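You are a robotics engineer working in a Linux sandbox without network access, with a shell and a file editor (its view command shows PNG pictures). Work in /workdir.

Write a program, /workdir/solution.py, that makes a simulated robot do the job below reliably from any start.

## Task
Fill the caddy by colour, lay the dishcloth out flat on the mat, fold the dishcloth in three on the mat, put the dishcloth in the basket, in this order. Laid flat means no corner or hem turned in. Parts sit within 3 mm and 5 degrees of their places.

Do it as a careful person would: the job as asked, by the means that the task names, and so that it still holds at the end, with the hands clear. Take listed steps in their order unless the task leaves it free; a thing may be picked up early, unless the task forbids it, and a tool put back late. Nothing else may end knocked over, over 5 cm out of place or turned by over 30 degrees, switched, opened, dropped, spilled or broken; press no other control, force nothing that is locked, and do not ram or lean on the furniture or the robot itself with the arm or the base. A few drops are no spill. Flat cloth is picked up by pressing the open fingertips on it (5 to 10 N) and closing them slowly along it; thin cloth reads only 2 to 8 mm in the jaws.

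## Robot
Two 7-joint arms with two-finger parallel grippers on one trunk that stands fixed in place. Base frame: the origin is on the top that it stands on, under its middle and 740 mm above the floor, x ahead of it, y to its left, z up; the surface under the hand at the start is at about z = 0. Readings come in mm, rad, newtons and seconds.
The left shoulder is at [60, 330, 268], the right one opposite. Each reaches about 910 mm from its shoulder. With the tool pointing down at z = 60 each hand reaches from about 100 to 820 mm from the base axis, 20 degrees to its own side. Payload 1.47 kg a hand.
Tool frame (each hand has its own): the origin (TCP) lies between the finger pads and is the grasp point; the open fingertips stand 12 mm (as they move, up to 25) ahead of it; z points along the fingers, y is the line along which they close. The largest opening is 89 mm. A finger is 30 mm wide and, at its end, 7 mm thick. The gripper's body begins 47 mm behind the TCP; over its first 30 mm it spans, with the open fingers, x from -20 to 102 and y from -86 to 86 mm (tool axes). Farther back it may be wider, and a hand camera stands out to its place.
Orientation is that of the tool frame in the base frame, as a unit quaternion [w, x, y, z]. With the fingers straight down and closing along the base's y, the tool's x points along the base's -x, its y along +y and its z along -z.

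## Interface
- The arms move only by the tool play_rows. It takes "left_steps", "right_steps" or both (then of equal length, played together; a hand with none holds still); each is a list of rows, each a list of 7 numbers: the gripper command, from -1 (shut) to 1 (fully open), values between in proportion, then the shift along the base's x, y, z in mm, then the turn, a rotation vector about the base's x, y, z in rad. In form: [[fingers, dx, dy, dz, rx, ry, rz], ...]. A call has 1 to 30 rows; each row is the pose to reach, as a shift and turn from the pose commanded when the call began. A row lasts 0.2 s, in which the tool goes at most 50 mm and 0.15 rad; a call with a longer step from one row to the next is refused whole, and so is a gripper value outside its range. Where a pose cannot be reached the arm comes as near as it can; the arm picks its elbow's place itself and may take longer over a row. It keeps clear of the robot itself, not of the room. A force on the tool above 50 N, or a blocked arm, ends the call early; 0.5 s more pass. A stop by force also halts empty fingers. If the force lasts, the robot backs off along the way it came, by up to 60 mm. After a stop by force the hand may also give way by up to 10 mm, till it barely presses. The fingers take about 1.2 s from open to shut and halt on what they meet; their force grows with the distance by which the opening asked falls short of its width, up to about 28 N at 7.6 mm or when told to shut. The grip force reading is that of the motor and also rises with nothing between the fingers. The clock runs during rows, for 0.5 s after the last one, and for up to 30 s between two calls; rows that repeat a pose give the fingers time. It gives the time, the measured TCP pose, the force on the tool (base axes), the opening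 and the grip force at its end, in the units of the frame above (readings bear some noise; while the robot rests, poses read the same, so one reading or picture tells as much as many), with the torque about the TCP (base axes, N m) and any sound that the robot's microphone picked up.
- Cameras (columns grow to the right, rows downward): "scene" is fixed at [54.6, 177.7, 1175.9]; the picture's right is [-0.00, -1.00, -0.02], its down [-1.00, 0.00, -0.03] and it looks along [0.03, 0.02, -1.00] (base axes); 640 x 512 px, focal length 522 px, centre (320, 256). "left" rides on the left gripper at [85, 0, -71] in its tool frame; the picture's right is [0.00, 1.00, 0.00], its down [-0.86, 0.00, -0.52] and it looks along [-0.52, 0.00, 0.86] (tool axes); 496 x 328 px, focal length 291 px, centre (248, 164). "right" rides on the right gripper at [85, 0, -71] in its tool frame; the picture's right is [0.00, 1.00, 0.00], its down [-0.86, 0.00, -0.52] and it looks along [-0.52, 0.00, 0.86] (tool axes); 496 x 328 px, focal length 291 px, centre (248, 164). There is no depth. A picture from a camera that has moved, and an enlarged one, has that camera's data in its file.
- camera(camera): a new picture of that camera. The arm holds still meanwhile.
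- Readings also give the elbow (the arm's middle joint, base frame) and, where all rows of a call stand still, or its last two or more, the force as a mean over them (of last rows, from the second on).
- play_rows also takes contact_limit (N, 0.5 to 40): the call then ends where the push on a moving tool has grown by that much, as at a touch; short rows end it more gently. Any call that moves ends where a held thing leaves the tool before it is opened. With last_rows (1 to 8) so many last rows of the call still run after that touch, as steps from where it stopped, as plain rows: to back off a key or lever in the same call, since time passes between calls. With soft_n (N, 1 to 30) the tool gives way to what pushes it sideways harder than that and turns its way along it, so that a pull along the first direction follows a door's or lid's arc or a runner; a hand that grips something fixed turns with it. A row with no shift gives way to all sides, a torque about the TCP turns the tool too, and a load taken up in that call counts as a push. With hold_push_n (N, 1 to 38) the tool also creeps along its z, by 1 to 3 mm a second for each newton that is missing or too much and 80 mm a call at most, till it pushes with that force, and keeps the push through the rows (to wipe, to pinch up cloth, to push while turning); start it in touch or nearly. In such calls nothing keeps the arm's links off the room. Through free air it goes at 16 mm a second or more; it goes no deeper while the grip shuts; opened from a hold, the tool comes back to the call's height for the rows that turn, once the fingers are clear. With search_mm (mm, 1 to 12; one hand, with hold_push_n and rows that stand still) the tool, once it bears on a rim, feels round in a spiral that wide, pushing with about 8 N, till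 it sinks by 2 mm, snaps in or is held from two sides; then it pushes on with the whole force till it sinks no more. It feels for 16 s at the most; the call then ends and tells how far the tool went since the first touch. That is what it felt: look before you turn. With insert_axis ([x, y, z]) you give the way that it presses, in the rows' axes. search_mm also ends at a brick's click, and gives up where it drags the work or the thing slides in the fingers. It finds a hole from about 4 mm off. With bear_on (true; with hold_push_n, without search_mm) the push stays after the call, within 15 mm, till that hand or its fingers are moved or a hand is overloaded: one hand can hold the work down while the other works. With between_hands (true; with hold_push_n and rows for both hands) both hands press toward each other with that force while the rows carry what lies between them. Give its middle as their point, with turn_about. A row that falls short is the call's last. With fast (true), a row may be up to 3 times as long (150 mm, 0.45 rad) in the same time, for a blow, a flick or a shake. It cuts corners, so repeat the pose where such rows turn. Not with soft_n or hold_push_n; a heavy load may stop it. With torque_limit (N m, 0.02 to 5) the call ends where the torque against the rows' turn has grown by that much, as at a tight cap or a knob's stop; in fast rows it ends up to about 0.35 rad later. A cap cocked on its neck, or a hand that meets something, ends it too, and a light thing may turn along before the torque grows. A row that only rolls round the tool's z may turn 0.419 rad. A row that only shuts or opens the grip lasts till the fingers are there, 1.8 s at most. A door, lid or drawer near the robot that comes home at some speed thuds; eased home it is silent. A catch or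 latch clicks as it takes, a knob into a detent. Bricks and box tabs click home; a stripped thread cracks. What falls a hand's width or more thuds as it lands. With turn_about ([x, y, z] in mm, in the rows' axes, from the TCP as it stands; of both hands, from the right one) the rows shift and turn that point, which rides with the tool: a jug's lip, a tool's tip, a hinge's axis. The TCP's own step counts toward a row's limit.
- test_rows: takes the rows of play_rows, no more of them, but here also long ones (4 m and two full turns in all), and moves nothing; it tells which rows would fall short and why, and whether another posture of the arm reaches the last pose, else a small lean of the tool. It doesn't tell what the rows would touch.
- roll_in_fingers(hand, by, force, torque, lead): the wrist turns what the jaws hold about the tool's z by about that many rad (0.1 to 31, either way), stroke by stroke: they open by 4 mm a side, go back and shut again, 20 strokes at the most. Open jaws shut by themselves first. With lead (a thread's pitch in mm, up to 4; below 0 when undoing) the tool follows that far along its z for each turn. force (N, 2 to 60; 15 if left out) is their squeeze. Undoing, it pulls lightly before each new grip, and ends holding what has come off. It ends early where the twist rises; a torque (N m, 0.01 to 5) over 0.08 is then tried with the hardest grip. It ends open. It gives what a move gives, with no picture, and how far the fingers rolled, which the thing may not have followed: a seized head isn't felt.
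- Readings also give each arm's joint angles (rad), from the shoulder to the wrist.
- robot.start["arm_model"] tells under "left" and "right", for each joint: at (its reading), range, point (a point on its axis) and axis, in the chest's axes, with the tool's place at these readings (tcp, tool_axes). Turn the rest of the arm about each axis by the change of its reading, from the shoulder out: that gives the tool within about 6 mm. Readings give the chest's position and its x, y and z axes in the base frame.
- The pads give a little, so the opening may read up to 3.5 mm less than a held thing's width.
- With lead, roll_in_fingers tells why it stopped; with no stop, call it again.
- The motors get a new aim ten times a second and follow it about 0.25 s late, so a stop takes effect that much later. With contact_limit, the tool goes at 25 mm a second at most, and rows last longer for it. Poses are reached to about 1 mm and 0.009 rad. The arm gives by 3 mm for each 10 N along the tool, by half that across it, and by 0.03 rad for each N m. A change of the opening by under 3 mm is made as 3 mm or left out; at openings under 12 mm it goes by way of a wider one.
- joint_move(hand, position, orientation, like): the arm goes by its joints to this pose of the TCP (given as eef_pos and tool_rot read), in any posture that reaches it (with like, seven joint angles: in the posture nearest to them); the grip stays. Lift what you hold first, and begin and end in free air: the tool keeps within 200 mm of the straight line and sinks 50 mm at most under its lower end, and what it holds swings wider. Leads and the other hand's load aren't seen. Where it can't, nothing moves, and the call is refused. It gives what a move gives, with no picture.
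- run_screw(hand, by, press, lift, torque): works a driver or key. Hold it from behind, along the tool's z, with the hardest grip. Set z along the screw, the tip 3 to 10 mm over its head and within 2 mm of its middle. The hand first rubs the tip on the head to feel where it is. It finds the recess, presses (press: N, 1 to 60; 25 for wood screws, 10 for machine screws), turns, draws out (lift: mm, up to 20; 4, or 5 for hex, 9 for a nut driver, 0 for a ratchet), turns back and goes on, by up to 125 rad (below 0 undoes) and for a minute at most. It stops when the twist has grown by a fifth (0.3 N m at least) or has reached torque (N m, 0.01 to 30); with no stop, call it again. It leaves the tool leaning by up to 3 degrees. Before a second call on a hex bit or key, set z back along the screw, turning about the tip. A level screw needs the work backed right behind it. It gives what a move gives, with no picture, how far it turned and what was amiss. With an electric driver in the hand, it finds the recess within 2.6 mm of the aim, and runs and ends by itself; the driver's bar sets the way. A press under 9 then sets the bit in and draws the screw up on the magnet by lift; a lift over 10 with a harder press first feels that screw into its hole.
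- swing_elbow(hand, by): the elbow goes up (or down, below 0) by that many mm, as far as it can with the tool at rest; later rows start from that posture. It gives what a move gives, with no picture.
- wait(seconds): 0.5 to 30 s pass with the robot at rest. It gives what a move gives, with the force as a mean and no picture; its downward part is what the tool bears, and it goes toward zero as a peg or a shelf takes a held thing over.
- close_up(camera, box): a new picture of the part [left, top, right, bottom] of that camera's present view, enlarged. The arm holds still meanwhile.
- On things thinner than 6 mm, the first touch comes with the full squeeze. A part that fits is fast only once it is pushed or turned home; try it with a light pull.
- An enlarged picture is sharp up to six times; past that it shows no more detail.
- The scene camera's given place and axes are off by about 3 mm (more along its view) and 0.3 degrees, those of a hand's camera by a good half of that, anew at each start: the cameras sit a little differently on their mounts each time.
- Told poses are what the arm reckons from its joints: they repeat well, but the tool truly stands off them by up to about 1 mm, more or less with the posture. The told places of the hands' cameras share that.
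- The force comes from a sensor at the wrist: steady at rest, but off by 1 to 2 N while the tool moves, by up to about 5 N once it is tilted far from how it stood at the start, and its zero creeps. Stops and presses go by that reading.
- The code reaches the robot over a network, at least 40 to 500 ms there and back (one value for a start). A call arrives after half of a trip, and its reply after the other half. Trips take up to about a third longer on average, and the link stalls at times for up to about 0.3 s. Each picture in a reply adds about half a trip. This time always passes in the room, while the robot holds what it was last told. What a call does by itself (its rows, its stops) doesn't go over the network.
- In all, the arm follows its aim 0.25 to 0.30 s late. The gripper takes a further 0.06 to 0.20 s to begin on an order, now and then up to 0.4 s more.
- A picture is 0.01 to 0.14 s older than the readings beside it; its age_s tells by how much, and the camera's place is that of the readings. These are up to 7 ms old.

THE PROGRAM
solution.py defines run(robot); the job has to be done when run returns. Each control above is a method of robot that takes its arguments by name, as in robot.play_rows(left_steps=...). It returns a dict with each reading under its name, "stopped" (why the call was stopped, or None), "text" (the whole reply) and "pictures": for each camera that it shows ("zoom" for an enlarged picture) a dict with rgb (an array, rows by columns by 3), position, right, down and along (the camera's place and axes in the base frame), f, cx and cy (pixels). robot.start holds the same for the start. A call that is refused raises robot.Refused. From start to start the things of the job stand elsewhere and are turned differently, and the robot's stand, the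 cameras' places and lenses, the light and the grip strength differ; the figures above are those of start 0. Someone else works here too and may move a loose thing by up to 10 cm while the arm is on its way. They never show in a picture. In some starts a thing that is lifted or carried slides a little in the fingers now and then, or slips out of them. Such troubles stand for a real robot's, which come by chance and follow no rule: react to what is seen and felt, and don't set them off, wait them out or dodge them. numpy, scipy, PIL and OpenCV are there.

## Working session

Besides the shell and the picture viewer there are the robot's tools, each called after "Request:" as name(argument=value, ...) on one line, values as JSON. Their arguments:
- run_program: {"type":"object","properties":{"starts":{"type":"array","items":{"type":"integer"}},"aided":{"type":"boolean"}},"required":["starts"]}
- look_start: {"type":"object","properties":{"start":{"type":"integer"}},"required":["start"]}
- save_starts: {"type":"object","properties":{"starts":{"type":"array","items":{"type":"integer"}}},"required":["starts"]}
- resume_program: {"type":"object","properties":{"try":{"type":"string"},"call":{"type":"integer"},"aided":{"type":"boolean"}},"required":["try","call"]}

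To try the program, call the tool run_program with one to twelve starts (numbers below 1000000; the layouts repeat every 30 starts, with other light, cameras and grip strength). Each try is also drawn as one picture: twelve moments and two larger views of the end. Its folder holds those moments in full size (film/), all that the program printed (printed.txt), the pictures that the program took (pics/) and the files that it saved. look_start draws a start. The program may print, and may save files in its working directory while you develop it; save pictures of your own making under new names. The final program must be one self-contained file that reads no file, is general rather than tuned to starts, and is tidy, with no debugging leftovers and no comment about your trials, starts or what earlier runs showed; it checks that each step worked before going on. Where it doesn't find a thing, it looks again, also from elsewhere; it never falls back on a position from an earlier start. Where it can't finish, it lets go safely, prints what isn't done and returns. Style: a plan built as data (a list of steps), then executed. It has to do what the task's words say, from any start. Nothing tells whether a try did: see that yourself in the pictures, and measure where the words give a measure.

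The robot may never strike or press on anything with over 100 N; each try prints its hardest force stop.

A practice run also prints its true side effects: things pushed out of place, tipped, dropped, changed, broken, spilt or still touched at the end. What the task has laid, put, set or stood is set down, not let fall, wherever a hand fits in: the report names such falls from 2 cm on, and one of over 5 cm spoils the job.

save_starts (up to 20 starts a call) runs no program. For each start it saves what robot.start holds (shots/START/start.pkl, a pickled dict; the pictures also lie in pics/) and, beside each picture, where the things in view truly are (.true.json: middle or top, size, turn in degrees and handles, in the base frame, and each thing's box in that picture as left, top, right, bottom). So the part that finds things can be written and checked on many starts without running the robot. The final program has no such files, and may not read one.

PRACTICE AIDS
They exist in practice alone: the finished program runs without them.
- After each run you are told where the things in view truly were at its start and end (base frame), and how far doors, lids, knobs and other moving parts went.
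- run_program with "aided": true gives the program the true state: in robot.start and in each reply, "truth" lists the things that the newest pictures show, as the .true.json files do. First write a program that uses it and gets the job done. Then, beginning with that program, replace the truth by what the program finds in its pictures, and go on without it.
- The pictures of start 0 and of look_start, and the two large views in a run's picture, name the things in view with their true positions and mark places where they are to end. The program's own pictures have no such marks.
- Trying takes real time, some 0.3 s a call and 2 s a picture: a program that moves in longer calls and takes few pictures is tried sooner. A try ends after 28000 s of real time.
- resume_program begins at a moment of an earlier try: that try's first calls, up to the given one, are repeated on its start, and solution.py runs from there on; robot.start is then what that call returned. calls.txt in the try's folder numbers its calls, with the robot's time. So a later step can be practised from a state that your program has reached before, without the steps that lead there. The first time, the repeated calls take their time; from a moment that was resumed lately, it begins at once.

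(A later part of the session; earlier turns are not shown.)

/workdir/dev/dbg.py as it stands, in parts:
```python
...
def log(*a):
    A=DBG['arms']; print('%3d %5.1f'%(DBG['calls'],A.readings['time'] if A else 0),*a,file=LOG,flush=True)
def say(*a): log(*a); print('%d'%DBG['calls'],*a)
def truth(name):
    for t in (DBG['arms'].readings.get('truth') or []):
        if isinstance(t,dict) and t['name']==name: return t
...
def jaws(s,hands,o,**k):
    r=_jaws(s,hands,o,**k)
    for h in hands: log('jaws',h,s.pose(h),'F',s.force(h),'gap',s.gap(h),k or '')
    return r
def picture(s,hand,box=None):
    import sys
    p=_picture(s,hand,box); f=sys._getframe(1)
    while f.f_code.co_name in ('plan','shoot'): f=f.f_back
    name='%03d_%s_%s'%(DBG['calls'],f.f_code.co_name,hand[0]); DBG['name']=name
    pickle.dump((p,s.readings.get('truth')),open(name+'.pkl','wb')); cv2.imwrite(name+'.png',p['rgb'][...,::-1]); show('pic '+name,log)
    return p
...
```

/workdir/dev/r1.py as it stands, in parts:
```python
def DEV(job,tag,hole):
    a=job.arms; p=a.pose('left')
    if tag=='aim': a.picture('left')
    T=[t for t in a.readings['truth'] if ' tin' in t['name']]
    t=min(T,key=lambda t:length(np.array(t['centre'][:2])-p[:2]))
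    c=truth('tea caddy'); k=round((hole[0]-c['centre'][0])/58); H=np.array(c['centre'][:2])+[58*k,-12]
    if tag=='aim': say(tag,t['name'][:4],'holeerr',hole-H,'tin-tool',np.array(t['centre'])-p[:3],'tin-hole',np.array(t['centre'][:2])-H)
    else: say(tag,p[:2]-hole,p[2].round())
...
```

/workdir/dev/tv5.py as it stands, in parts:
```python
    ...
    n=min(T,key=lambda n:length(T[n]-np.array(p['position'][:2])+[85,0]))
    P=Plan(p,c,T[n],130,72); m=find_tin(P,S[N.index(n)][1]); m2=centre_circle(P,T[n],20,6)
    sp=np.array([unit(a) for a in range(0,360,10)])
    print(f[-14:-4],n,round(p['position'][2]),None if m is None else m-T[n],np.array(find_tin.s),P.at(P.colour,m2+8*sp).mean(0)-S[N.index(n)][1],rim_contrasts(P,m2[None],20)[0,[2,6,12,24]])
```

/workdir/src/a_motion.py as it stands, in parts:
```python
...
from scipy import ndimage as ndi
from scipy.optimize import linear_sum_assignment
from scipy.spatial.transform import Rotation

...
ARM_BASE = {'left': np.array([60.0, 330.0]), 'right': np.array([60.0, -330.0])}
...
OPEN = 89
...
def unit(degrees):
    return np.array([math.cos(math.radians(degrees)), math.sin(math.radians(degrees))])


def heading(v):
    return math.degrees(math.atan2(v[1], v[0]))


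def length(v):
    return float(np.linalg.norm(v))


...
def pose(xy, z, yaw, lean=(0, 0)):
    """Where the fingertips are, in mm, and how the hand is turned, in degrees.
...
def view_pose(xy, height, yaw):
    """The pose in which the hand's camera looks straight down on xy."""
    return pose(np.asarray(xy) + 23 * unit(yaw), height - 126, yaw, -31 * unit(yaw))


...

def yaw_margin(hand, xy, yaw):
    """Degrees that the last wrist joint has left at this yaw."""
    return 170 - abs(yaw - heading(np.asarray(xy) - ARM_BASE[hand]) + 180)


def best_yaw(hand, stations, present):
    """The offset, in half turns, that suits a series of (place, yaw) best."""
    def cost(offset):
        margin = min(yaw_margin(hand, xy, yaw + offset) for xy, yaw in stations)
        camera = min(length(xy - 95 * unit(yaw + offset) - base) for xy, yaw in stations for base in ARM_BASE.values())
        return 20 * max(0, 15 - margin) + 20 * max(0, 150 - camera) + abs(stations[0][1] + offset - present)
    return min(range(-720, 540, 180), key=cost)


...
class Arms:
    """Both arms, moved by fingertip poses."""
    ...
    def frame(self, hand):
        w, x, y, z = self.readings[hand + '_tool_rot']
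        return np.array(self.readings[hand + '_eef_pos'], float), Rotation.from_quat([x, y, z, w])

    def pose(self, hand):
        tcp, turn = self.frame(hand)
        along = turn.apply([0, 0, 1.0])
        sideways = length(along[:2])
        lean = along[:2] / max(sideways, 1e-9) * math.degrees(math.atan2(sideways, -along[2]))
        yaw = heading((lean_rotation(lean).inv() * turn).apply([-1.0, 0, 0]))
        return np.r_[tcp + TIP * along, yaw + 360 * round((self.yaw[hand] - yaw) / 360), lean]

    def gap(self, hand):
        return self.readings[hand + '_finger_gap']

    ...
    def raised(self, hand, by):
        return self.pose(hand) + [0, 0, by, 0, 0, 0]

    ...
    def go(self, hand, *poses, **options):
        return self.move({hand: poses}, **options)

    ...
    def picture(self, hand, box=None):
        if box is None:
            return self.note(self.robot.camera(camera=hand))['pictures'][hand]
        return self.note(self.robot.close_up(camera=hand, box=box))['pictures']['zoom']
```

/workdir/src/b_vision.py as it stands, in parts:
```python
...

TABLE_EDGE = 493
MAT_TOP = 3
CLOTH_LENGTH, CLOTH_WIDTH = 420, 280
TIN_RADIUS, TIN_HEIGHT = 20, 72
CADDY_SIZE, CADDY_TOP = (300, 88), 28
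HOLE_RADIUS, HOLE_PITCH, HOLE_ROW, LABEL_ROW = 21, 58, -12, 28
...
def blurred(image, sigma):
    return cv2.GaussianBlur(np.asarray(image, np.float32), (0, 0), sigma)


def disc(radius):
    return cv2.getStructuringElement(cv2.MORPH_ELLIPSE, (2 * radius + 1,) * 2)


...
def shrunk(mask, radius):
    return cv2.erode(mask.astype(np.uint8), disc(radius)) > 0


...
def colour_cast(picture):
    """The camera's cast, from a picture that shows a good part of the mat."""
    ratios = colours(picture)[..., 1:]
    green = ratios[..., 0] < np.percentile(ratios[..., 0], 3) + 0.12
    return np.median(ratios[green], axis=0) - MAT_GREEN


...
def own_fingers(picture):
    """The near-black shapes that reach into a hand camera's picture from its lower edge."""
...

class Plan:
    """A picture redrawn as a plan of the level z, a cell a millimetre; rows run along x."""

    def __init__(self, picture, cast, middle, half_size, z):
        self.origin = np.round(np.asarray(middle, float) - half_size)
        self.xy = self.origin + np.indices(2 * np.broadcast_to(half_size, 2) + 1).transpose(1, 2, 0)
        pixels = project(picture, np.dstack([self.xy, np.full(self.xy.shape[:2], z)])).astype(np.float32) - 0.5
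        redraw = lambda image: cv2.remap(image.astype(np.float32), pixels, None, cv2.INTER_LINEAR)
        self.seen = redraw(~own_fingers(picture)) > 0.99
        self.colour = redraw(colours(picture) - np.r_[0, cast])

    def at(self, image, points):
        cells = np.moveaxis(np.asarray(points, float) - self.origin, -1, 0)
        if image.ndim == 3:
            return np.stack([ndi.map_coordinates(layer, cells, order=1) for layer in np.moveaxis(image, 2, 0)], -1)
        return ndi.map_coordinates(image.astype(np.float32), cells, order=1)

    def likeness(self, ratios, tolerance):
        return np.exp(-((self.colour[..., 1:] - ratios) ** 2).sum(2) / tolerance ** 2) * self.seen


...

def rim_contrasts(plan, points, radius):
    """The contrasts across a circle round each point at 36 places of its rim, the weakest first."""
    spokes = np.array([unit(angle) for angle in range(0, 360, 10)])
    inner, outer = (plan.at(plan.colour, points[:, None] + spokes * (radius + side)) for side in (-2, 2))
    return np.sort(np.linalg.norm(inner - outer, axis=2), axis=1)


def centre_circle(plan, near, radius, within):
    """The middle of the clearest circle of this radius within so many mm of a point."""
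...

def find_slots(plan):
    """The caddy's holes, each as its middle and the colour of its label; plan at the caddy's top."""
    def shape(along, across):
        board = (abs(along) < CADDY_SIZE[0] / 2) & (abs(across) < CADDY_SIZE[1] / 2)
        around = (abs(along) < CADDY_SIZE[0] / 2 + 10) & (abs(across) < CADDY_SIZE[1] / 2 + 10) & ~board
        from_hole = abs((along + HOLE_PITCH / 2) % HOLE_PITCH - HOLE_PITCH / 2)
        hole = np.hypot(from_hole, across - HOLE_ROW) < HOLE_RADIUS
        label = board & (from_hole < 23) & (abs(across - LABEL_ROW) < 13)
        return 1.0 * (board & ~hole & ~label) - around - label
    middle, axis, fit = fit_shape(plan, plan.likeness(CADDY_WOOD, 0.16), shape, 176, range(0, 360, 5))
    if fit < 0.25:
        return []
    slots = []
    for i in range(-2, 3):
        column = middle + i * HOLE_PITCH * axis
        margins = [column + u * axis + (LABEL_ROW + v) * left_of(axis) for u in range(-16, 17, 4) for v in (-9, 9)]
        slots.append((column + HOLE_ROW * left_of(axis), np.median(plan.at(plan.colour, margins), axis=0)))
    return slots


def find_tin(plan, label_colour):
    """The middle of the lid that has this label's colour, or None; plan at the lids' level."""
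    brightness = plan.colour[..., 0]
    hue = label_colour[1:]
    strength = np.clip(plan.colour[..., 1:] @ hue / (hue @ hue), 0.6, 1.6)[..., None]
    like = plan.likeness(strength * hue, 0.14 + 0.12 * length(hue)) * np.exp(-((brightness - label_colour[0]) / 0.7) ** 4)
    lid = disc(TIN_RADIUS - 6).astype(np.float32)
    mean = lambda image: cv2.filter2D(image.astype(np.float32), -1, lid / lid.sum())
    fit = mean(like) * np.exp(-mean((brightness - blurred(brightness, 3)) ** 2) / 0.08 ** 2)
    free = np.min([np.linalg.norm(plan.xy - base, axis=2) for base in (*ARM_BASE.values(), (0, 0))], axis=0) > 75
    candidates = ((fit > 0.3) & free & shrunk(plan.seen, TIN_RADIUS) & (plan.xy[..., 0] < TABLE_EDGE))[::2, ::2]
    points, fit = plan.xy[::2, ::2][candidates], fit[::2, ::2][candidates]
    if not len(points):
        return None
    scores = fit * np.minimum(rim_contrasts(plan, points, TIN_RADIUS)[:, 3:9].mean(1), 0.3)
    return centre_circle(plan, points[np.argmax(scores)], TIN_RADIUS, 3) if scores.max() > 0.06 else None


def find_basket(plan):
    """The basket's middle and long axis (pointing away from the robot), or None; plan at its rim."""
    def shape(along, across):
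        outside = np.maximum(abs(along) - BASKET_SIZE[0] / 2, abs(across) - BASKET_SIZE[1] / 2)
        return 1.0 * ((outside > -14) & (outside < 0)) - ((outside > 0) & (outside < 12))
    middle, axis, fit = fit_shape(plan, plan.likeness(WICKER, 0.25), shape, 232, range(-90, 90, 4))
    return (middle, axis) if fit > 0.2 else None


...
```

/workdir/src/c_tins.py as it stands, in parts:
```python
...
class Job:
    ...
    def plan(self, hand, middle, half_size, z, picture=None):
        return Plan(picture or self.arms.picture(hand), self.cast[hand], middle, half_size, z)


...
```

```bash
cd /workdir; cat >> dev/tv6.py <<'E'
print()
for d in sorted(glob.glob('runs/02[01]*')):
  p,t=pickle.load(open(sorted(glob.glob(d+'/*survey_l.pkl'))[0],'rb')); c=colour_cast(p)
  E={0:[],1:[]}
  for f in sorted(glob.glob(d+'/*look_l.pkl')):
    p,t=pickle.load(open(f,'rb'))
    T={x['name'][:4]:np.array(x['centre'][:2]) for x in t if 'tin' in x['name']}
    n=min(T,key=lambda n:length(T[n]-np.array(p['position'][:2])+[85,0]))
    P=Plan(p,c,T[n],50,72); E[int(p['position'][2]<220)].append(centre_circle(P,T[n],20,6)-T[n])
  print(d[9:],'high',np.mean(E[0],0),'low',np.mean(E[1],0),p['cx'],p['cy'],round(p['f']),p['rgb'].shape)
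E
python3 dev/tv6.py | tail -7
```

```text
start12 high [ 3.04 -0.75] low [ 3.7 -0.5] 248.0 164.0 291 (328, 496, 3)
start1 high [4.15 2.9 ] low [4.7  2.95] 248.0 164.0 291 (328, 496, 3)
start2 high [3.35 1.8 ] low [2.1  1.75] 248.0 164.0 291 (328, 496, 3)
start3 high [ 1.05 -1.  ] low [ 0.1 -1.2] 248.0 164.0 291 (328, 496, 3)
start4 high [1.25 0.88] low [0.62 0.92] 248.0 164.0 291 (328, 496, 3)
start5 high [4.9 1.4] low [4.05 1.7 ] 248.0 164.0 291 (328, 496, 3)
start6 high [ 0.65 -2.1 ] low [ 2.25 -1.9 ] 248.0 164.0 291 (328, 496, 3)
```

```bash
cd /workdir; cat > dev/tv7.py <<'E'
import pickle,glob
exec(open('src/a_motion.py').read()); exec(open('src/b_vision.py').read())
np.set_printoptions(precision=3,suppress=True,linewidth=220)
for s in (12,1,2,3,4,5,6):
    st=pickle.load(open('shots/%d/start.pkl'%s,'rb')); p=st['pictures']['left']
    w,x,y,z=st['left_tool_rot']; R=Rotation.from_quat([x,y,z,w])
    print(s,R.inv().apply(np.array(p['position'])-st['left_eef_pos']),R.inv().apply(p['along']),R.inv().apply(p['right']))
E
python3 dev/tv7.py
```

```text
12 [ 83.556   1.025 -70.969] [-0.516  0.002  0.857] [ 0.     1.    -0.002]
1 [ 85.451   1.613 -70.671] [-0.517 -0.     0.856] [0. 1. 0.]
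2 [ 83.3   1.  -71. ] [-0.516 -0.001  0.857] [-0.     1.     0.001]
3 [ 86.139  -1.33  -70.83 ] [-0.519  0.001  0.855] [0.002 1.    0.001]
4 [ 86.058   2.    -71.072] [-0.516  0.     0.857] [-0.  1. -0.]
5 [ 84.293   2.037 -70.9  ] [-0.517 -0.     0.856] [-0.001  1.    -0.   ]
6 [ 86.563   1.012 -70.876] [-0.516  0.001  0.857] [ 0.002  1.    -0.001]
```

```bash
cd /workdir; python3 - <<'E'
s=open('src/a_motion.py').read()
s=s.replace("from scipy.optimize import linear_sum_assignment\n","from scipy.sparse.csgraph import shortest_path\n")
s=s.replace('''def yaw_margin(''','''def way_round(start, goal, obstacles, clearance):
    """The corners of the shortest way to a goal that keeps clear of some points, or None."""
    obstacles = np.array(obstacles)
    corners = [point + 1.15 * clearance * unit(angle) for point in obstacles for angle in range(0, 360, 45)]
    low = np.minimum(start, goal) - [10, 5]
    points = np.array([start, goal] + [point for point in corners if (point > low).all()])
    needed = np.minimum(clearance, np.linalg.norm(points[:2, None] - obstacles, axis=2).min(0) - 1)
    shares = np.linspace(0, 1, 60)[:, None, None]
    costs = [[length(b - a) + 20 if (np.linalg.norm(a + shares * (b - a) - obstacles, axis=2) > needed).all() else 0
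              for b in points] for a in points]
    before = shortest_path(np.array(costs), indices=1, return_predecessors=True)[1]
    way = [0]
    while before[way[-1]] >= 0:
        way.append(before[way[-1]])
    return list(points[way[1:]]) or None


def yaw_margin(''')
s=s.replace('''def best_yaw(hand, stations, present):
    """The offset, in half turns, that suits a series of (place, yaw) best."""''','''def best_yaw(hand, stations, present, period=180):
    """The offset, in whole periods, that suits a series of (place, yaw) best."""''').replace("range(-720, 540, 180)","range(-720, 540, period)")
open('src/a_motion.py','w').write(s)

s=open('src/b_vision.py').read()
s=s.replace('''class Plan:''','''def anchored(picture, tcp):
    """A hand camera's picture with its place shifted sideways so that the fingers stand evenly about the TCP."""
    low = slice(int(picture['cy'] + 0.14 * picture['f']), None)
    brightness = np.log(blurred(picture['rgb'], 0.8).max(2) + 10)
    edges = (abs(cv2.Sobel(brightness, -1, 1, 0)) * own_fingers(picture))[low]
    shifts = np.arange(-24, 25)
    match = np.array([(edges * np.roll(edges[:, ::-1], shift, 1)).sum() for shift in shifts])
    weights = np.maximum(match - 0.85 * match.max(), 1e-9)
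    middle = (shifts @ weights / weights.sum() + edges.shape[1]) / 2 - picture['cx']
    position, right = np.array(picture['position']), np.array(picture['right'])
    return dict(picture, position=position + right * ((tcp - position) @ right - FINGER_DEPTH * middle / picture['f']))


def slide_in_fingers(before, after):
    """By how many pixels the thing between the fingers has shifted from one picture to the other."""
    x, y, f = int(before['cx']), int(before['cy']), before['f']
    def detail(picture, margin):
        grey = np.log(blurred(picture['rgb'], 1).mean(2) + 15)
        return (grey - blurred(grey, 6))[y + int(0.03 * f) - margin:y + int(0.33 * f) + margin,
                                         x - int(0.09 * f) - margin:x + int(0.09 * f) + margin]
    match = cv2.matchTemplate(detail(after, 12), detail(before, 0), cv2.TM_CCOEFF_NORMED)
    return length(np.subtract(np.unravel_index(match.argmax(), match.shape), 12)) if match.max() > 0.5 else math.inf


class Plan:''')
s=s.replace("TABLE_EDGE = 493\n","FINGER_DEPTH = 100            # from a hand's camera to its fingers\nTABLE_EDGE = 493\n")
a=s.index('def rim_contrasts'); b=s.index('def find_slots')
s=s[:a]+'''def circle(radius):
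    """An outline, as 36 points and their outward directions."""
    outward = np.array([unit(angle) for angle in range(0, 360, 10)])
    return radius * outward, outward


def oblong(angle):
    """The outline of a tin that lies on its side."""
    axes = np.array([unit(angle), unit(angle + 90)])
    sides = [((u, side * TIN_RADIUS), (0, side)) for side in (-1, 1) for u in np.linspace(-30, 30, 12)]
    ends = [((side * TIN_HEIGHT / 2, v), (side, 0)) for side in (-1, 1) for v in np.linspace(-14, 14, 6)]
    return tuple(np.array(part) @ axes for part in zip(*sides, *ends))


def contrasts(plan, middles, outline):
    """The contrasts across an outline that is laid round each of these middles, the weakest first."""
    points, outward = outline
    inner, outer = (plan.at(plan.colour, middles[:, None] + points + side * outward) for side in (-2, 2))
    return np.sort(np.linalg.norm(inner - outer, axis=2), axis=1)


def centre_outline(plan, near, outline, within):
    """The middle, within so many mm of a point, round which an outline is clearest."""
    for reach, pitch in ((within, 1.0), (1.5, 0.25)):
        steps = np.arange(-reach, reach + pitch / 2, pitch)
        middles = near + np.array(list(itertools.product(steps, steps)))
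        near = middles[np.argmax(contrasts(plan, middles, outline)[:, 4:26].mean(1))]
    return near


'''+s[b:]
a=s.index('def find_tin'); b=s.index('def find_basket')
s=s[:a]+'''def tin_likeness(plan, label_colour):
    """How much each cell has the colour of a label, in sun or shade, where a tin can be."""
    hue = label_colour[1:]
    strength = np.clip(plan.colour[..., 1:] @ hue / (hue @ hue), 0.6, 1.6)[..., None]
    like = plan.likeness(strength * hue, 0.14 + 0.12 * length(hue))
    free = np.min([np.linalg.norm(plan.xy - base, axis=2) for base in (*ARM_BASE.values(), (0, 0))], axis=0) > 65
    return like * free * (plan.xy[..., 0] < TABLE_EDGE + 15)


def disc_mean(image, radius):
    weights = disc(radius).astype(np.float32)
    return cv2.filter2D(image.astype(np.float32), -1, weights / weights.sum())


def find_tin(plan, label_colour):
    """The middle of the lid that has this label's colour, or None; plan at the lids' level."""
    brightness = plan.colour[..., 0]
    like = tin_likeness(plan, label_colour) * np.exp(-((brightness - label_colour[0]) / 0.7) ** 4)
    fit = disc_mean(like, 14) * np.exp(-disc_mean((brightness - blurred(brightness, 3)) ** 2, 14) / 0.08 ** 2)
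    candidates = ((fit > 0.35) & shrunk(plan.seen, TIN_RADIUS))[::2, ::2]
    middles, fit = plan.xy[::2, ::2][candidates], fit[::2, ::2][candidates]
    scores = fit * np.minimum(contrasts(plan, middles, circle(TIN_RADIUS))[:, 3:9].mean(1), 0.3)
    find_tin.s=(scores.max(initial=0),) #DEV
    if scores.max(initial=0) < 0.1:
        return None
    return centre_outline(plan, middles[np.argmax(scores)], circle(TIN_RADIUS), 3)


def find_fallen_tin(plan, label_colour):
    """The middle of a tin that lies on its side and the way to its lid, or None; plan at its axis."""
    like = tin_likeness(plan, label_colour) * (plan.colour[..., 0] < label_colour[0] + 0.7)
    fit = disc_mean(like, 17)
    candidates = ((fit > 0.3) & shrunk(plan.seen, TIN_RADIUS))[::3, ::3]
    middles, fit = plan.xy[::3, ::3][candidates], fit[::3, ::3][candidates]
    angles = np.arange(0, 180, 10)
    scores = np.array([fit * contrasts(plan, middles, oblong(angle))[:, 5:18].mean(1) for angle in angles])
    find_fallen_tin.s=(scores.max(initial=0),) #DEV
    if scores.max(initial=0) < 0.08:
        return None
    turn, place = np.unravel_index(scores.argmax(), scores.shape)
    fits = [(centre_outline(plan, middles[place], oblong(angle), 4), angle) for angle in angles[turn] + np.arange(-6, 7, 3)]
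    middle, angle = max(fits, key=lambda f: contrasts(plan, f[0][None], oblong(f[1]))[0, 4:26].mean())
    ends = plan.at(disc_mean(like, 5), [[middle + side * 29 * unit(angle) + v * unit(angle + 90) for v in (-8, 0, 8)]
                                        for side in (1, -1)]).mean(1)
    return middle, unit(angle + 180 * np.argmax(ends))


'''+s[b:]
open('src/b_vision.py','w').write(s)
E
cat > dev/tv8.py <<'E'
import pickle,glob,time,sys
exec(open('src/a_motion.py').read()); exec(open('src/b_vision.py').read())
np.set_printoptions(precision=2,suppress=True,linewidth=220)
N=['jasm','camo','rooi','assa','mint']
for f in sys.argv[1:]:
    p,t=pickle.load(open(f,'rb')); c=colour_cast(p); t0=time.time()
    T={x['name'][:4]:np.array(x['centre']) for x in t if ' tin' in x['name']}
    S=find_slots(Plan(p,c,(270,-170),(260,240),28)); P=Plan(p,c,(250,-150),250,72); Q=Plan(p,c,(250,-150),250,20)
    out=[]
    for s,n in zip(S,N):
        m=find_tin(P,s[1]); o='%s z%d %.2f'%(n,T[n][2],find_tin.s[0])
        if m is None or length(m-T[n][:2])>7:
            o+=' WRONG%s'%m if m is not None else ''
            r=find_fallen_tin(Q,s[1]); o+=' fallen %.2f %s'%(find_fallen_tin.s[0],r and (r[0]-T[n][:2],round(heading(r[1]))))
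        out.append(o)
    print(f[5:],' | '.join(out),round(time.time()-t0,1))
E
python3 dev/tv8.py runs/021*/*survey_l.pkl
```

```text
021_start1/004_survey_l.pkl jasm z36 0.29 | camo z36 0.25 | rooi z36 0.28 | assa z36 0.24 | mint z36 0.27 1.0
021_start1/079_survey_l.pkl jasm z42 0.29 | camo z42 0.29 | rooi z42 0.27 | assa z42 0.12 | mint z42 0.24 0.9
021_start2/004_survey_l.pkl jasm z36 0.29 | camo z36 0.27 | rooi z36 0.29 | assa z36 0.18 | mint z36 0.29 0.9
021_start2/078_survey_l.pkl jasm z42 0.29 | camo z42 0.30 | rooi z42 0.26 | assa z42 0.10 | mint z42 0.26 0.9
021_start3/004_survey_l.pkl jasm z36 0.29 | camo z36 0.28 | rooi z36 0.29 | assa z36 0.21 | mint z36 0.28 1.0
021_start3/080_survey_l.pkl jasm z42 0.30 | camo z42 0.30 | rooi z42 0.28 | assa z42 0.15 | mint z42 0.21 0.9
021_start4/004_survey_l.pkl jasm z36 0.29 | camo z36 0.28 | rooi z36 0.28 | assa z36 0.24 | mint z36 0.27 0.9
021_start4/081_survey_l.pkl jasm z42 0.30 | camo z42 0.30 | rooi z42 0.28 | assa z42 0.11 | mint z42 0.24 0.9
021_start5/004_survey_l.pkl jasm z36 0.30 | camo z36 0.26 | rooi z36 0.30 | assa z36 0.24 | mint z36 0.27 1.0
021_start5/078_survey_l.pkl jasm z42 0.30 | camo z42 0.30 | rooi z42 0.28 | assa z42 0.12 | mint z45 0.04 fallen 0.29 (array([13.75, -5.5 ]), -4) 2.3
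021_start5/080_survey_l.pkl jasm z42 0.30 | camo z42 0.30 | rooi z42 0.28 | assa z42 0.19 WRONG[ 353.5 -243. ] fallen 0.18 (array([ 24., -16.]), 180) | mint z45 0.01 fallen 0.27 (array([17.75, -6.25]), -7) 2.5
021_start5/082_survey_l.pkl jasm z42 0.29 | camo z42 0.30 | rooi z42 0.28 | assa z42 0.24 | mint z45 0.09 fallen 0.29 (array([ 13.  , -10.25]), -10) 2.1
021_start6/004_survey_l.pkl jasm z36 0.29 | camo z36 0.23 | rooi z36 0.24 | assa z36 0.18 | mint z36 0.27 0.9
021_start6/077_survey_l.pkl jasm z42 0.28 | camo z42 0.29 | rooi z42 0.22 | assa z23 0.09 fallen 0.20 (array([-3.  ,  3.25]), 83) | mint z42 0.21 1.1
```

```bash
cd /workdir; python3 - <<'E'
s=open('src/b_vision.py').read()
s=s.replace("""    hue = label_colour[1:]
    strength = np.clip(plan.colour[..., 1:] @ hue / (hue @ hue), 0.6, 1.6)[..., None]
""","""    hue = label_colour[1:] * (length(label_colour[1:]) > 0.25)
    strength = np.clip(plan.colour[..., 1:] @ hue / (hue @ hue + 1e-6), 0.6, 1.6)[..., None]
""").replace("circle(TIN_RADIUS))[:, 3:9]","circle(TIN_RADIUS))[:, 4:13]")
s=s.replace("find_tin.s=(scores.max(initial=0),)","find_tin.s=(scores.max(initial=0),len(scores) and scores[np.linalg.norm(middles-middles[np.argmax(scores)],axis=1)>25].max(initial=0))")
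open('src/b_vision.py','w').write(s)
E
sed -i "s/o='%s z%d %.2f'%(n,T\[n\]\[2\],find_tin.s\[0\])/o='%s z%d %.2f %.2f'%(n,T[n][2],*find_tin.s)/" dev/tv8.py
python3 dev/tv8.py runs/021*/*survey_l.pkl runs/017*/003*.pkl | cut -c1-230
```

```text
021_start1/004_survey_l.pkl jasm z36 0.29 0.00 | camo z36 0.28 0.06 | rooi z36 0.28 0.00 | assa z36 0.23 0.00 | mint z36 0.27 0.03 1.0
021_start1/079_survey_l.pkl jasm z42 0.29 0.00 | camo z42 0.29 0.09 | rooi z42 0.28 0.00 | assa z42 0.13 0.00 | mint z42 0.24 0.03 0.9
021_start2/004_survey_l.pkl jasm z36 0.29 0.00 | camo z36 0.27 0.11 | rooi z36 0.29 0.00 | assa z36 0.23 0.00 | mint z36 0.29 0.02 0.9
021_start2/078_survey_l.pkl jasm z42 0.29 0.02 | camo z42 0.30 0.12 | rooi z42 0.26 0.00 | assa z42 0.13 0.00 | mint z42 0.26 0.02 0.9
021_start3/004_survey_l.pkl jasm z36 0.29 0.00 | camo z36 0.28 0.04 | rooi z36 0.29 0.00 | assa z36 0.25 0.00 | mint z36 0.28 0.02 0.9
021_start3/080_survey_l.pkl jasm z42 0.30 0.00 | camo z42 0.30 0.05 | rooi z42 0.28 0.00 | assa z42 0.14 0.00 | mint z42 0.22 0.02 0.9
021_start4/004_survey_l.pkl jasm z36 0.29 0.00 | camo z36 0.28 0.05 | rooi z36 0.29 0.00 | assa z36 0.23 0.00 | mint z36 0.27 0.01 1.0
021_start4/081_survey_l.pkl jasm z42 0.30 0.02 | camo z42 0.30 0.09 | rooi z42 0.28 0.00 | assa z42 0.12 0.00 | mint z42 0.24 0.01 0.9
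021_start5/004_survey_l.pkl jasm z36 0.30 0.00 | camo z36 0.28 0.05 | rooi z36 0.30 0.00 | assa z36 0.25 0.00 | mint z36 0.28 0.01 0.9
021_start5/078_survey_l.pkl jasm z42 0.30 0.00 | camo z42 0.30 0.06 | rooi z42 0.28 0.00 | assa z42 0.14 0.00 | mint z45 0.06 0.02 fallen 0.29 (array([13.75, -5.5 ]), -4) 2.2
021_start5/080_survey_l.pkl jasm z42 0.30 0.00 | camo z42 0.30 0.09 | rooi z42 0.28 0.00 | assa z42 0.21 0.00 WRONG[ 353.5 -243. ] fallen 0.18 (array([ 24., -16.]), 180) | mint z45 0.02 0.01 fallen 0.27 (array([17.75, -6.25]), -7)
021_start5/082_survey_l.pkl jasm z42 0.29 0.00 | camo z42 0.30 0.05 | rooi z42 0.28 0.00 | assa z42 0.26 0.00 | mint z45 0.11 0.01 WRONG[ 435.  -241.5] fallen 0.29 (array([ 13.  , -10.25]), -10) 2.3
021_start6/004_survey_l.pkl jasm z36 0.29 0.00 | camo z36 0.25 0.13 | rooi z36 0.28 0.00 | assa z36 0.22 0.00 | mint z36 0.27 0.02 1.0
021_start6/077_survey_l.pkl jasm z42 0.28 0.00 | camo z42 0.29 0.15 | rooi z42 0.25 0.00 | assa z23 0.00 0.00 fallen 0.17 (array([-3.  ,  3.25]), 83) | mint z42 0.21 0.02 1.1
017_start12/003_run_r.pkl jasm z36 0.29 0.00 | camo z36 0.29 0.09 | rooi z36 0.28 0.00 | assa z36 0.19 0.00 | mint z36 0.22 0.01 1.0
017_start14/003_run_r.pkl jasm z36 0.29 0.00 | camo z36 0.28 0.07 | rooi z36 0.29 0.00 | assa z36 0.25 0.03 | mint z36 0.29 0.02 1.0
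017_start19/003_run_r.pkl jasm z36 0.29 0.00 | camo z36 0.29 0.11 | rooi z36 0.27 0.00 | assa z36 0.21 0.02 | mint z36 0.23 0.01 1.0
017_start2/003_run_r.pkl jasm z36 0.28 0.00 | camo z36 0.28 0.04 | rooi z36 0.28 0.00 | assa z36 0.22 0.04 | mint z36 0.28 0.04 0.9
017_start23/003_run_r.pkl jasm z36 0.29 0.00 | camo z36 0.29 0.06 | rooi z36 0.28 0.00 | assa z36 0.23 0.02 | mint z36 0.23 0.01 1.0
017_start24/003_run_r.pkl jasm z36 0.29 0.00 | camo z36 0.28 0.10 | rooi z36 0.28 0.00 | assa z36 0.23 0.03 | mint z36 0.29 0.02 1.0
017_start7/003_run_r.pkl jasm z36 0.29 0.00 | camo z36 0.28 0.07 | rooi z36 0.28 0.00 | assa z36 0.26 0.00 | mint z36 0.26 0.02 0.9
017_start9/003_run_r.pkl jasm z36 0.29 0.00 | camo z36 0.29 0.07 | rooi z36 0.29 0.00 | assa z36 0.25 0.02 | mint z36 0.28 0.02 0.9
```

```bash
cd /workdir; python3 - <<'E'
s=open('src/b_vision.py').read()
s=s.replace("0.14 + 0.12 * length(hue))","0.16 + 0.04 * length(hue))").replace("np.exp(-((brightness - label_colour[0]) / 0.7) ** 4)","np.exp(-((brightness - label_colour[0] - 0.12) / 0.75) ** 4)")
s=s.replace("((fit > 0.35) &","((fit > 0.4) &")
open('src/b_vision.py','w').write(s)
t=open('dev/tv5.py').read()
t=t.replace("m2=centre_circle(P,T[n],20,6)","m2=centre_outline(P,T[n],circle(20),6)").replace("rim_contrasts(P,m2[None],20)","contrasts(P,m2[None],circle(20))")
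open('dev/tv5.py','w').write(t)
E
python3 dev/tv8.py runs/021*/*survey_l.pkl | cut -c1-170;  python3 dev/tv5.py runs/021_start? | awk '/look/{print $2,$3,$0}' | sed -E 's/^(\w+ [0-9]+).*(None|\]) \[([0-9. ]+)\] (\[.*\]) \[.*/\1 \2 \3 \4/' | sort -k4 -n | head -12
```

```text
021_start1/004_survey_l.pkl jasm z36 0.29 0.00 | camo z36 0.28 0.04 | rooi z36 0.28 0.00 | assa z36 0.26 0.00 | mint z36 0.27 0.03 1.0
021_start1/079_survey_l.pkl jasm z42 0.29 0.00 | camo z42 0.29 0.09 | rooi z42 0.28 0.00 | assa z42 0.20 0.00 | mint z42 0.27 0.02 0.9
021_start2/004_survey_l.pkl jasm z36 0.29 0.00 | camo z36 0.26 0.10 | rooi z36 0.29 0.00 | assa z36 0.26 0.00 | mint z36 0.28 0.02 0.9
021_start2/078_survey_l.pkl jasm z42 0.29 0.00 | camo z42 0.30 0.12 | rooi z42 0.26 0.00 | assa z42 0.18 0.00 | mint z42 0.28 0.02 0.9
021_start3/004_survey_l.pkl jasm z36 0.29 0.00 | camo z36 0.27 0.00 | rooi z36 0.29 0.00 | assa z36 0.27 0.00 | mint z36 0.28 0.02 0.9
021_start3/080_survey_l.pkl jasm z42 0.30 0.00 | camo z42 0.29 0.00 | rooi z42 0.29 0.00 | assa z42 0.21 0.00 | mint z42 0.23 0.02 0.9
021_start4/004_survey_l.pkl jasm z36 0.29 0.00 | camo z36 0.27 0.04 | rooi z36 0.28 0.00 | assa z36 0.26 0.00 | mint z36 0.26 0.01 0.9
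021_start4/081_survey_l.pkl jasm z42 0.30 0.00 | camo z42 0.30 0.05 | rooi z42 0.29 0.00 | assa z42 0.19 0.00 | mint z42 0.27 0.01 0.9
021_start5/004_survey_l.pkl jasm z36 0.30 0.00 | camo z36 0.28 0.04 | rooi z36 0.29 0.00 | assa z36 0.28 0.00 | mint z36 0.27 0.01 1.0
021_start5/078_survey_l.pkl jasm z42 0.30 0.00 | camo z42 0.30 0.05 | rooi z42 0.28 0.00 | assa z42 0.22 0.00 | mint z45 0.04 0.01 fallen 0.27 (array([13.75, -5.5 ]), -4)
021_start5/080_survey_l.pkl jasm z42 0.30 0.00 | camo z42 0.30 0.05 | rooi z42 0.28 0.00 | assa z42 0.26 0.00 WRONG[ 353.5 -243. ] fallen 0.18 (array([ 24., -16.]), 180) 
021_start5/082_survey_l.pkl jasm z42 0.29 0.00 | camo z42 0.30 0.05 | rooi z42 0.28 0.00 | assa z42 0.28 0.01 | mint z45 0.10 0.01 WRONG[ 435.  -241.5] fallen 0.27 (array
021_start6/004_survey_l.pkl jasm z36 0.29 0.00 | camo z36 0.25 0.13 | rooi z36 0.27 0.00 | assa z36 0.23 0.01 | mint z36 0.26 0.02 1.0
021_start6/077_survey_l.pkl jasm z42 0.28 0.00 | camo z42 0.29 0.15 | rooi z42 0.24 0.00 | assa z23 0.01 0.00 fallen 0.18 (array([-3.  ,  3.25]), 83) | mint z42 0.23 0.02
mint 188 None 0.02 0.01 [-0.53 -0.38  0.13]
mint 188 None 0.02 0.02 [-0.39 -0.4   0.13]
mint 188 None 0.02 0.02 [-0.48 -0.41  0.14]
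mint 188 ] 0.13 0.03 [-0.46 -0.29  0.11]
mint 257 ] 0.14 0.02 [-0.29 -0.38  0.14]
mint 258 ] 0.14 0.02 [-0.23 -0.35  0.12]
mint 258 ] 0.15 0.01 [-0.28 -0.34  0.12]
mint 188 ] 0.16 0.02 [-0.49 -0.28  0.12]
mint 189 ] 0.16 0.02 [-0.43 -0.3   0.12]
assa 188 ] 0.17 0.   [-0.45 -0.08 -0.02]
assa 187 ] 0.18 0.   [-0.42 -0.08 -0.02]
assa 188 ] 0.18 0.   [-0.3  -0.09 -0.05]
```

```bash
cd /workdir; python3 - <<'E'
s=open('src/b_vision.py').read()
a=s.index("    strength = np.clip(plan.colour[..., 1:] @ hue"); b=s.index("    free = np.min")
s=s[:a]+"""    palest = np.clip(0.7 - 0.8 * (plan.colour[..., 0] - label_colour[0]), 0.55, 0.9)
    strength = np.clip(plan.colour[..., 1:] @ hue / (hue @ hue + 1e-6), palest, 2)
    like = plan.likeness(strength[..., None] * hue, 0.16 + 0.15 * strength * length(hue))
"""+s[b:]
s=s.replace("np.exp(-((self.colour[..., 1:] - ratios) ** 2).sum(2) / tolerance ** 2)","np.exp(-((self.colour[..., 1:] - ratios) ** 2).sum(2) / tolerance ** 2)")
open('src/b_vision.py','w').write(s)
E
python3 dev/tv8.py runs/021*/*survey_l.pkl | cut -c1-170;  python3 dev/tv5.py runs/021_start? | awk '/look/{print $2,$3,$0}' | sed -E 's/^(\w+ [0-9]+).*(None|\]) \[([0-9. ]+)\] (\[.*\]) \[.*/\1 \2 \3 \4/' | sort -k4 -n | head -5
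```

```text
021_start1/004_survey_l.pkl jasm z36 0.29 0.00 | camo z36 0.28 0.04 | rooi z36 0.28 0.00 | assa z36 0.26 0.00 | mint z36 0.28 0.03 1.0
021_start1/079_survey_l.pkl jasm z42 0.29 0.00 | camo z42 0.29 0.08 | rooi z42 0.29 0.00 | assa z42 0.20 0.00 | mint z42 0.27 0.03 0.9
021_start2/004_survey_l.pkl jasm z36 0.29 0.00 | camo z36 0.28 0.10 | rooi z36 0.29 0.00 | assa z36 0.26 0.00 | mint z36 0.29 0.02 1.0
021_start2/078_survey_l.pkl jasm z42 0.29 0.00 | camo z42 0.30 0.12 | rooi z42 0.27 0.00 | assa z42 0.18 0.00 | mint z42 0.28 0.02 1.0
021_start3/004_survey_l.pkl jasm z36 0.30 0.00 | camo z36 0.29 0.00 | rooi z36 0.29 0.00 | assa z36 0.27 0.00 | mint z36 0.29 0.02 1.0
021_start3/080_survey_l.pkl jasm z42 0.30 0.00 | camo z42 0.30 0.00 | rooi z42 0.29 0.00 | assa z42 0.21 0.00 | mint z42 0.26 0.02 1.0
021_start4/004_survey_l.pkl jasm z36 0.29 0.00 | camo z36 0.29 0.04 | rooi z36 0.29 0.00 | assa z36 0.26 0.00 | mint z36 0.28 0.01 1.1
021_start4/081_survey_l.pkl jasm z42 0.30 0.00 | camo z42 0.30 0.05 | rooi z42 0.29 0.00 | assa z42 0.19 0.00 | mint z42 0.28 0.01 1.1
021_start5/004_survey_l.pkl jasm z36 0.30 0.00 | camo z36 0.29 0.04 | rooi z36 0.29 0.00 | assa z36 0.28 0.00 | mint z36 0.28 0.01 1.0
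021_start5/078_survey_l.pkl jasm z42 0.30 0.00 | camo z42 0.30 0.05 | rooi z42 0.29 0.00 | assa z42 0.22 0.00 | mint z45 0.05 0.01 fallen 0.30 (array([13.75, -5.5 ]), -4)
021_start5/080_survey_l.pkl jasm z42 0.30 0.00 | camo z42 0.30 0.05 | rooi z42 0.29 0.00 | assa z42 0.26 0.00 WRONG[ 353.5 -243. ] fallen 0.18 (array([ 24., -16.]), 180) 
021_start5/082_survey_l.pkl jasm z42 0.29 0.00 | camo z42 0.30 0.05 | rooi z42 0.28 0.00 | assa z42 0.28 0.01 | mint z45 0.11 0.01 WRONG[ 435.  -241.5] fallen 0.30 (array
021_start6/004_survey_l.pkl jasm z36 0.29 0.00 | camo z36 0.26 0.13 | rooi z36 0.28 0.00 | assa z36 0.23 0.01 | mint z36 0.28 0.02 1.0
021_start6/077_survey_l.pkl jasm z42 0.29 0.00 | camo z42 0.29 0.15 | rooi z42 0.26 0.00 | assa z23 0.01 0.00 fallen 0.18 (array([-3.  ,  3.25]), 83) | mint z42 0.23 0.03
mint 188 ] 0.13 0.02 [-0.53 -0.38  0.13]
mint 188 ] 0.14 0.02 [-0.48 -0.41  0.14]
mint 188 ] 0.16 0.02 [-0.39 -0.4   0.13]
mint 188 ] 0.16 0.02 [-0.46 -0.29  0.11]
assa 188 ] 0.17 0.   [-0.45 -0.08 -0.02]
```

```bash
cd /workdir; python3 dev/tv5.py runs/021_start? | awk '/look/{print $2,$3,$0}' | sed -E 's/^(\w+ [0-9]+).*(None|\]) \[([0-9. ]+)\] (\[.*\]) \[.*/\1 \2 \3 \4/' | grep ' 25' | sort -k4 -n | head -3
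sed -i 's/if scores.max(initial=0) < 0.1:/if scores.max(initial=0) < 0.155:/' src/b_vision.py
cat > src/c_tins.py <<'E'


# ---------------------------------------------------------------- the job

class Setback(Exception):
    """A step did not go as planned and has to be begun anew."""


class Job:
    """The arms, and what has been seen so far."""

    def __init__(self, robot):
        self.arms = Arms(robot)
        self.cast = {}
        self.mat = None

    def survey(self, hand, xy, yaw, height=540):
        """A picture from straight above xy; it has to show a part of the mat."""
        self.arms.go(hand, view_pose(xy, height, yaw), opening=OPEN)
        picture = self.arms.picture(hand)
        self.cast[hand] = colour_cast(picture)
        return picture

    def close_look(self, hand, middle, half_size, z):
        picture = anchored(self.arms.picture(hand), self.arms.frame(hand)[0])
        return Plan(picture, self.cast[hand], middle, half_size, z)


# ---------------------------------------------------------------- the caddy

TIN_VIEWS = [((280, -170), -270), ((280, -110), -180), ((330, -20), -230), ((300, -230), -200)]
RIGHT_ASIDE = pose((400, -480), 350, -60)
HOLE_FLOOR = 6
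TIN_GRIP = 27                 # fingertips above the foot of a held tin
TIN_OPENING = 62
OVER_TINS = 120
LOOK_FROM = 90                # fingertips above what is looked at closely


class Tin:
    """A tin, standing or lying along an axis, and the hole that has its colour."""

    def __init__(self, hole, colour, place, axis):
        self.hole, self.colour, self.place, self.axis = hole, colour, place, axis

    def is_home(self):
        return self.axis is None and length(self.place - self.hole) < 10


def survey_caddy(job):
    job.arms.go('right', RIGHT_ASIDE)
    for xy, yaw in TIN_VIEWS:
        picture = job.survey('left', xy, yaw)
        tops, lids, lying = (Plan(picture, job.cast['left'], (260, -150), 260, z) for z in (CADDY_TOP, TIN_HEIGHT, TIN_RADIUS))
        tins = []
        for hole, colour in find_slots(tops):
            place = find_tin(lids, colour)
            found = find_fallen_tin(lying, colour) if place is None else (place, None)
            tins += [Tin(hole, colour, *found)] if found else []
        if len(tins) == 5:
            return tins
    raise Setback('the caddy and its five tins are not all in sight')


def holds_tin(arms):
    return abs(arms.gap('left') - 2 * TIN_RADIUS + 1) < 4


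def lower_and_let_go(arms, place, lowest):
    """Lowers the left hand until what it holds bears on something, opens it and lifts it clear."""
    arms.go('left', np.r_[place, lowest, arms.pose('left')[3:]], contact_limit=4)
    arms.jaws(['left'], [TIN_OPENING - 6])
    arms.go('left', arms.raised('left', max(20, OVER_TINS - arms.pose('left')[2])))


def stand_up(job, tin):
    """Takes a lying tin by its sides and stands it on the mat."""
    arms = job.arms
    yaw = heading(tin.axis) + 180
    yaw += best_yaw('left', [(tin.place, yaw)], -180, 360)
    arms.go('left', arms.raised('left', max(0, 200 - arms.pose('left')[2])), view_pose(tin.place, 330, yaw), opening=TIN_OPENING)
    found = find_fallen_tin(job.close_look('left', tin.place, 110, TIN_RADIUS), tin.colour)
    if not found:
        raise Setback('a lying tin is no longer where it was')
    grip, yaw = found[0] + 12 * found[1], heading(found[1]) + 180
    yaw += best_yaw('left', [(grip, yaw)], arms.yaw['left'], 360)
    arms.go('left', pose(grip, 130, yaw), pose(grip, 90, yaw))
    arms.go('left', pose(grip, -3, yaw), contact_limit=4)
    arms.go('left', arms.raised('left', 4))
    arms.jaws(['left'], [0])
    spot = job.mat.mean(0) + [60, -90]
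    side = heading(spot - ARM_BASE['left']) - 270
    if not holds_tin(arms) or arms.go('left', arms.raised('left', 85), pose(spot, 90, side), pose(spot, 75, side, -82 * unit(side))):
        arms.jaws(['left'], [TIN_OPENING])
        arms.go('left', pose(arms.pose('left')[:2], 160, arms.yaw['left']))
        raise Setback('a lying tin was not held')
    lower_and_let_go(arms, spot, 30)
    arms.go('left', pose(spot, 200, side))


def grip_yaw(tin, others):
    """A yaw at which the fingers come down clear of the other tins."""
    def room(yaw):
        fingers = [tin + side * 42 * unit(yaw + 90) for side in (-1, 1)]
        return min([length(finger - other) for finger in fingers for other in others] + [44])
    return max((-180, -205, -155, -230, -130, -270), key=room)


def grip_tin(job, tin, others):
    """Closes the left hand on a standing tin; returns where its middle is, ahead of the fingers."""
    arms = job.arms
    for _ in range(5):
        yaw = grip_yaw(tin.place, others)
        arms.go('left', pose((max(tin.place[0], 130), tin.place[1]), TIN_HEIGHT + LOOK_FROM, yaw), opening=TIN_OPENING)
        expected, tin.place = tin.place, find_tin(job.close_look('left', tin.place, 130, TIN_HEIGHT - 3), tin.colour)
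        if tin.place is None:
            raise Setback('a tin is no longer where it was')
        if length(tin.place - expected) > 15:
            continue
        arms.go('left', pose(tin.place, TIN_HEIGHT + 20, yaw))
        again = find_tin(job.close_look('left', tin.place, 130, TIN_HEIGHT - 2), tin.colour)
        if again is not None and length(again - tin.place) > 6:
            tin.place = again
            continue
        blocked = arms.go('left', pose(tin.place, TIN_GRIP, yaw), contact_limit=4)
        if blocked and arms.pose('left')[2] < CADDY_TOP + 5:
            blocked = arms.go('left', arms.raised('left', 4))
        if not blocked:
            arms.jaws(['left'], [0])
            if holds_tin(arms):
                return (tin.place - arms.pose('left')[:2]) @ unit(yaw)
            arms.jaws(['left'], [TIN_OPENING])
        arms.go('left', arms.raised('left', OVER_TINS - arms.pose('left')[2]))
    raise Setback('a tin could not be gripped')


def carry_tin(arms, goal, yaw, others):
    """Carries a tin just over the caddy's top and round the others; one that slides is set down again."""
    start = arms.pose('left')
    corners = way_round(start[:2], goal, others, 57)
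    z = start[2] + (CADDY_TOP + 8 if corners else TIN_HEIGHT + 20)
    stations = [pose(start[:2], z, start[3])]
    for corner in corners or [goal]:
        legs = math.ceil(length(corner - stations[-1][:2]) / 80)
        stations += list(np.linspace(stations[-1], pose(corner, z, yaw), legs + 1)[1:])
    gripped = arms.picture('left')
    for i, station in enumerate(stations):
        stopped = arms.go('left', station, contact_limit=4)
        if not holds_tin(arms):
            arms.jaws(['left'], [TIN_OPENING])
            arms.go('left', arms.raised('left', 90))
            raise Setback('a tin slipped out of the fingers')
        slide = slide_in_fingers(gripped, arms.picture('left'))
        log('slide', slide) #DEV
        if stopped or slide > 4:
            if i:
                arms.go('left', arms.raised('left', 10), *(back + [0, 0, 10, 0, 0, 0] for back in stations[i - 1::-1]), step=20)
            lower_and_let_go(arms, start[:2], start[2] - 4)
            raise Setback('a tin slid in the fingers')


def put_tin_home(job, tin, others, row):
    arms = job.arms
    yaw = heading(row) - 180
    arms.go('left', pose(tin.hole, CADDY_TOP + LOOK_FROM + 20, yaw), opening=TIN_OPENING)
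    hole = centre_outline(job.close_look('left', tin.hole, 50, CADDY_TOP), tin.hole, circle(HOLE_RADIUS), 12)
    ahead = grip_tin(job, tin, others)
    aim, start = hole - ahead * unit(yaw), arms.pose('left')
    carry_tin(arms, aim, yaw, others)
    DEV(job,'aim',hole) #DEV
    on_rim = start[2] + CADDY_TOP
    arms.go('left', pose(aim, start[2] - 4, yaw), contact_limit=4)
    if arms.pose('left')[2] > on_rim - 8:
        arms.jaws(['left'], [0, 0], hold_push_n=8, search_mm=5)
        DEV(job,'searched',hole) #DEV
    if arms.pose('left')[2] > on_rim - 8:
        arms.go('left', arms.raised('left', 70), start + [0, 0, 100, 0, 0, 0], step=25)
        lower_and_let_go(arms, start[:2], start[2] - 4)
        raise Setback('a tin did not go into its hole')
    arms.jaws(['left'], [TIN_OPENING - 6])
    arms.go('left', arms.raised('left', OVER_TINS - arms.pose('left')[2]))
    tin.place = hole


def fill_caddy(job):
    tins = survey_caddy(job)
    while any(tin.axis is not None for tin in tins):
        stand_up(job, next(tin for tin in tins if tin.axis is not None))
        tins = survey_caddy(job)
    row = (tins[-1].hole - tins[0].hole) / (4 * HOLE_PITCH)
    for tin in tins:
        if not tin.is_home():
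            put_tin_home(job, tin, [other.place for other in tins if other is not tin], row)


def caddy_is_full(job):
    return all(tin.is_home() for tin in survey_caddy(job))
E
cat > dev/r1.py <<'E'
def DEV(job,tag,hole):
    a=job.arms; p=a.pose('left')
    T=[t for t in a.readings['truth'] if ' tin' in t['name']]
    t=min(T,key=lambda t:length(np.array(t['centre'][:2])-p[:2]))
    c=truth('tea caddy'); k=round((hole[0]-c['centre'][0])/58); H=np.array(c['centre'][:2])+[58*k,-12]
    if tag=='aim': DBG.setdefault('e',[]).append((np.array(t['centre'][:2])-H).astype(int).tolist())
    else: say(tag,p[:2]-hole,p[2].round())
@guarded
def run(robot):
    job=Job(robot); job.mat=np.array([[90,-70],[470,430.]])
    for i in range(6):
        try:
            fill_caddy(job)
            if caddy_is_full(job): break
        except Setback as e: say(e)
    say(DBG.get('e'),'tries',i+1)
E
cat src/a_motion.py src/b_vision.py src/c_tins.py dev/dbg.py dev/r1.py > solution.py; sed -i "s/in ('plan','shoot')/in ('plan','shoot','close_look','survey')/" dev/dbg.py; grep -n "def show" -A3 dev/dbg.py >/dev/null
```

```text
mint 257 ] 0.21 0.02 [-0.29 -0.38  0.14]
mint 258 ] 0.21 0.02 [-0.23 -0.35  0.12]
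rooi 258 ] 0.21 0.   [-0.41  0.15  0.04]
```

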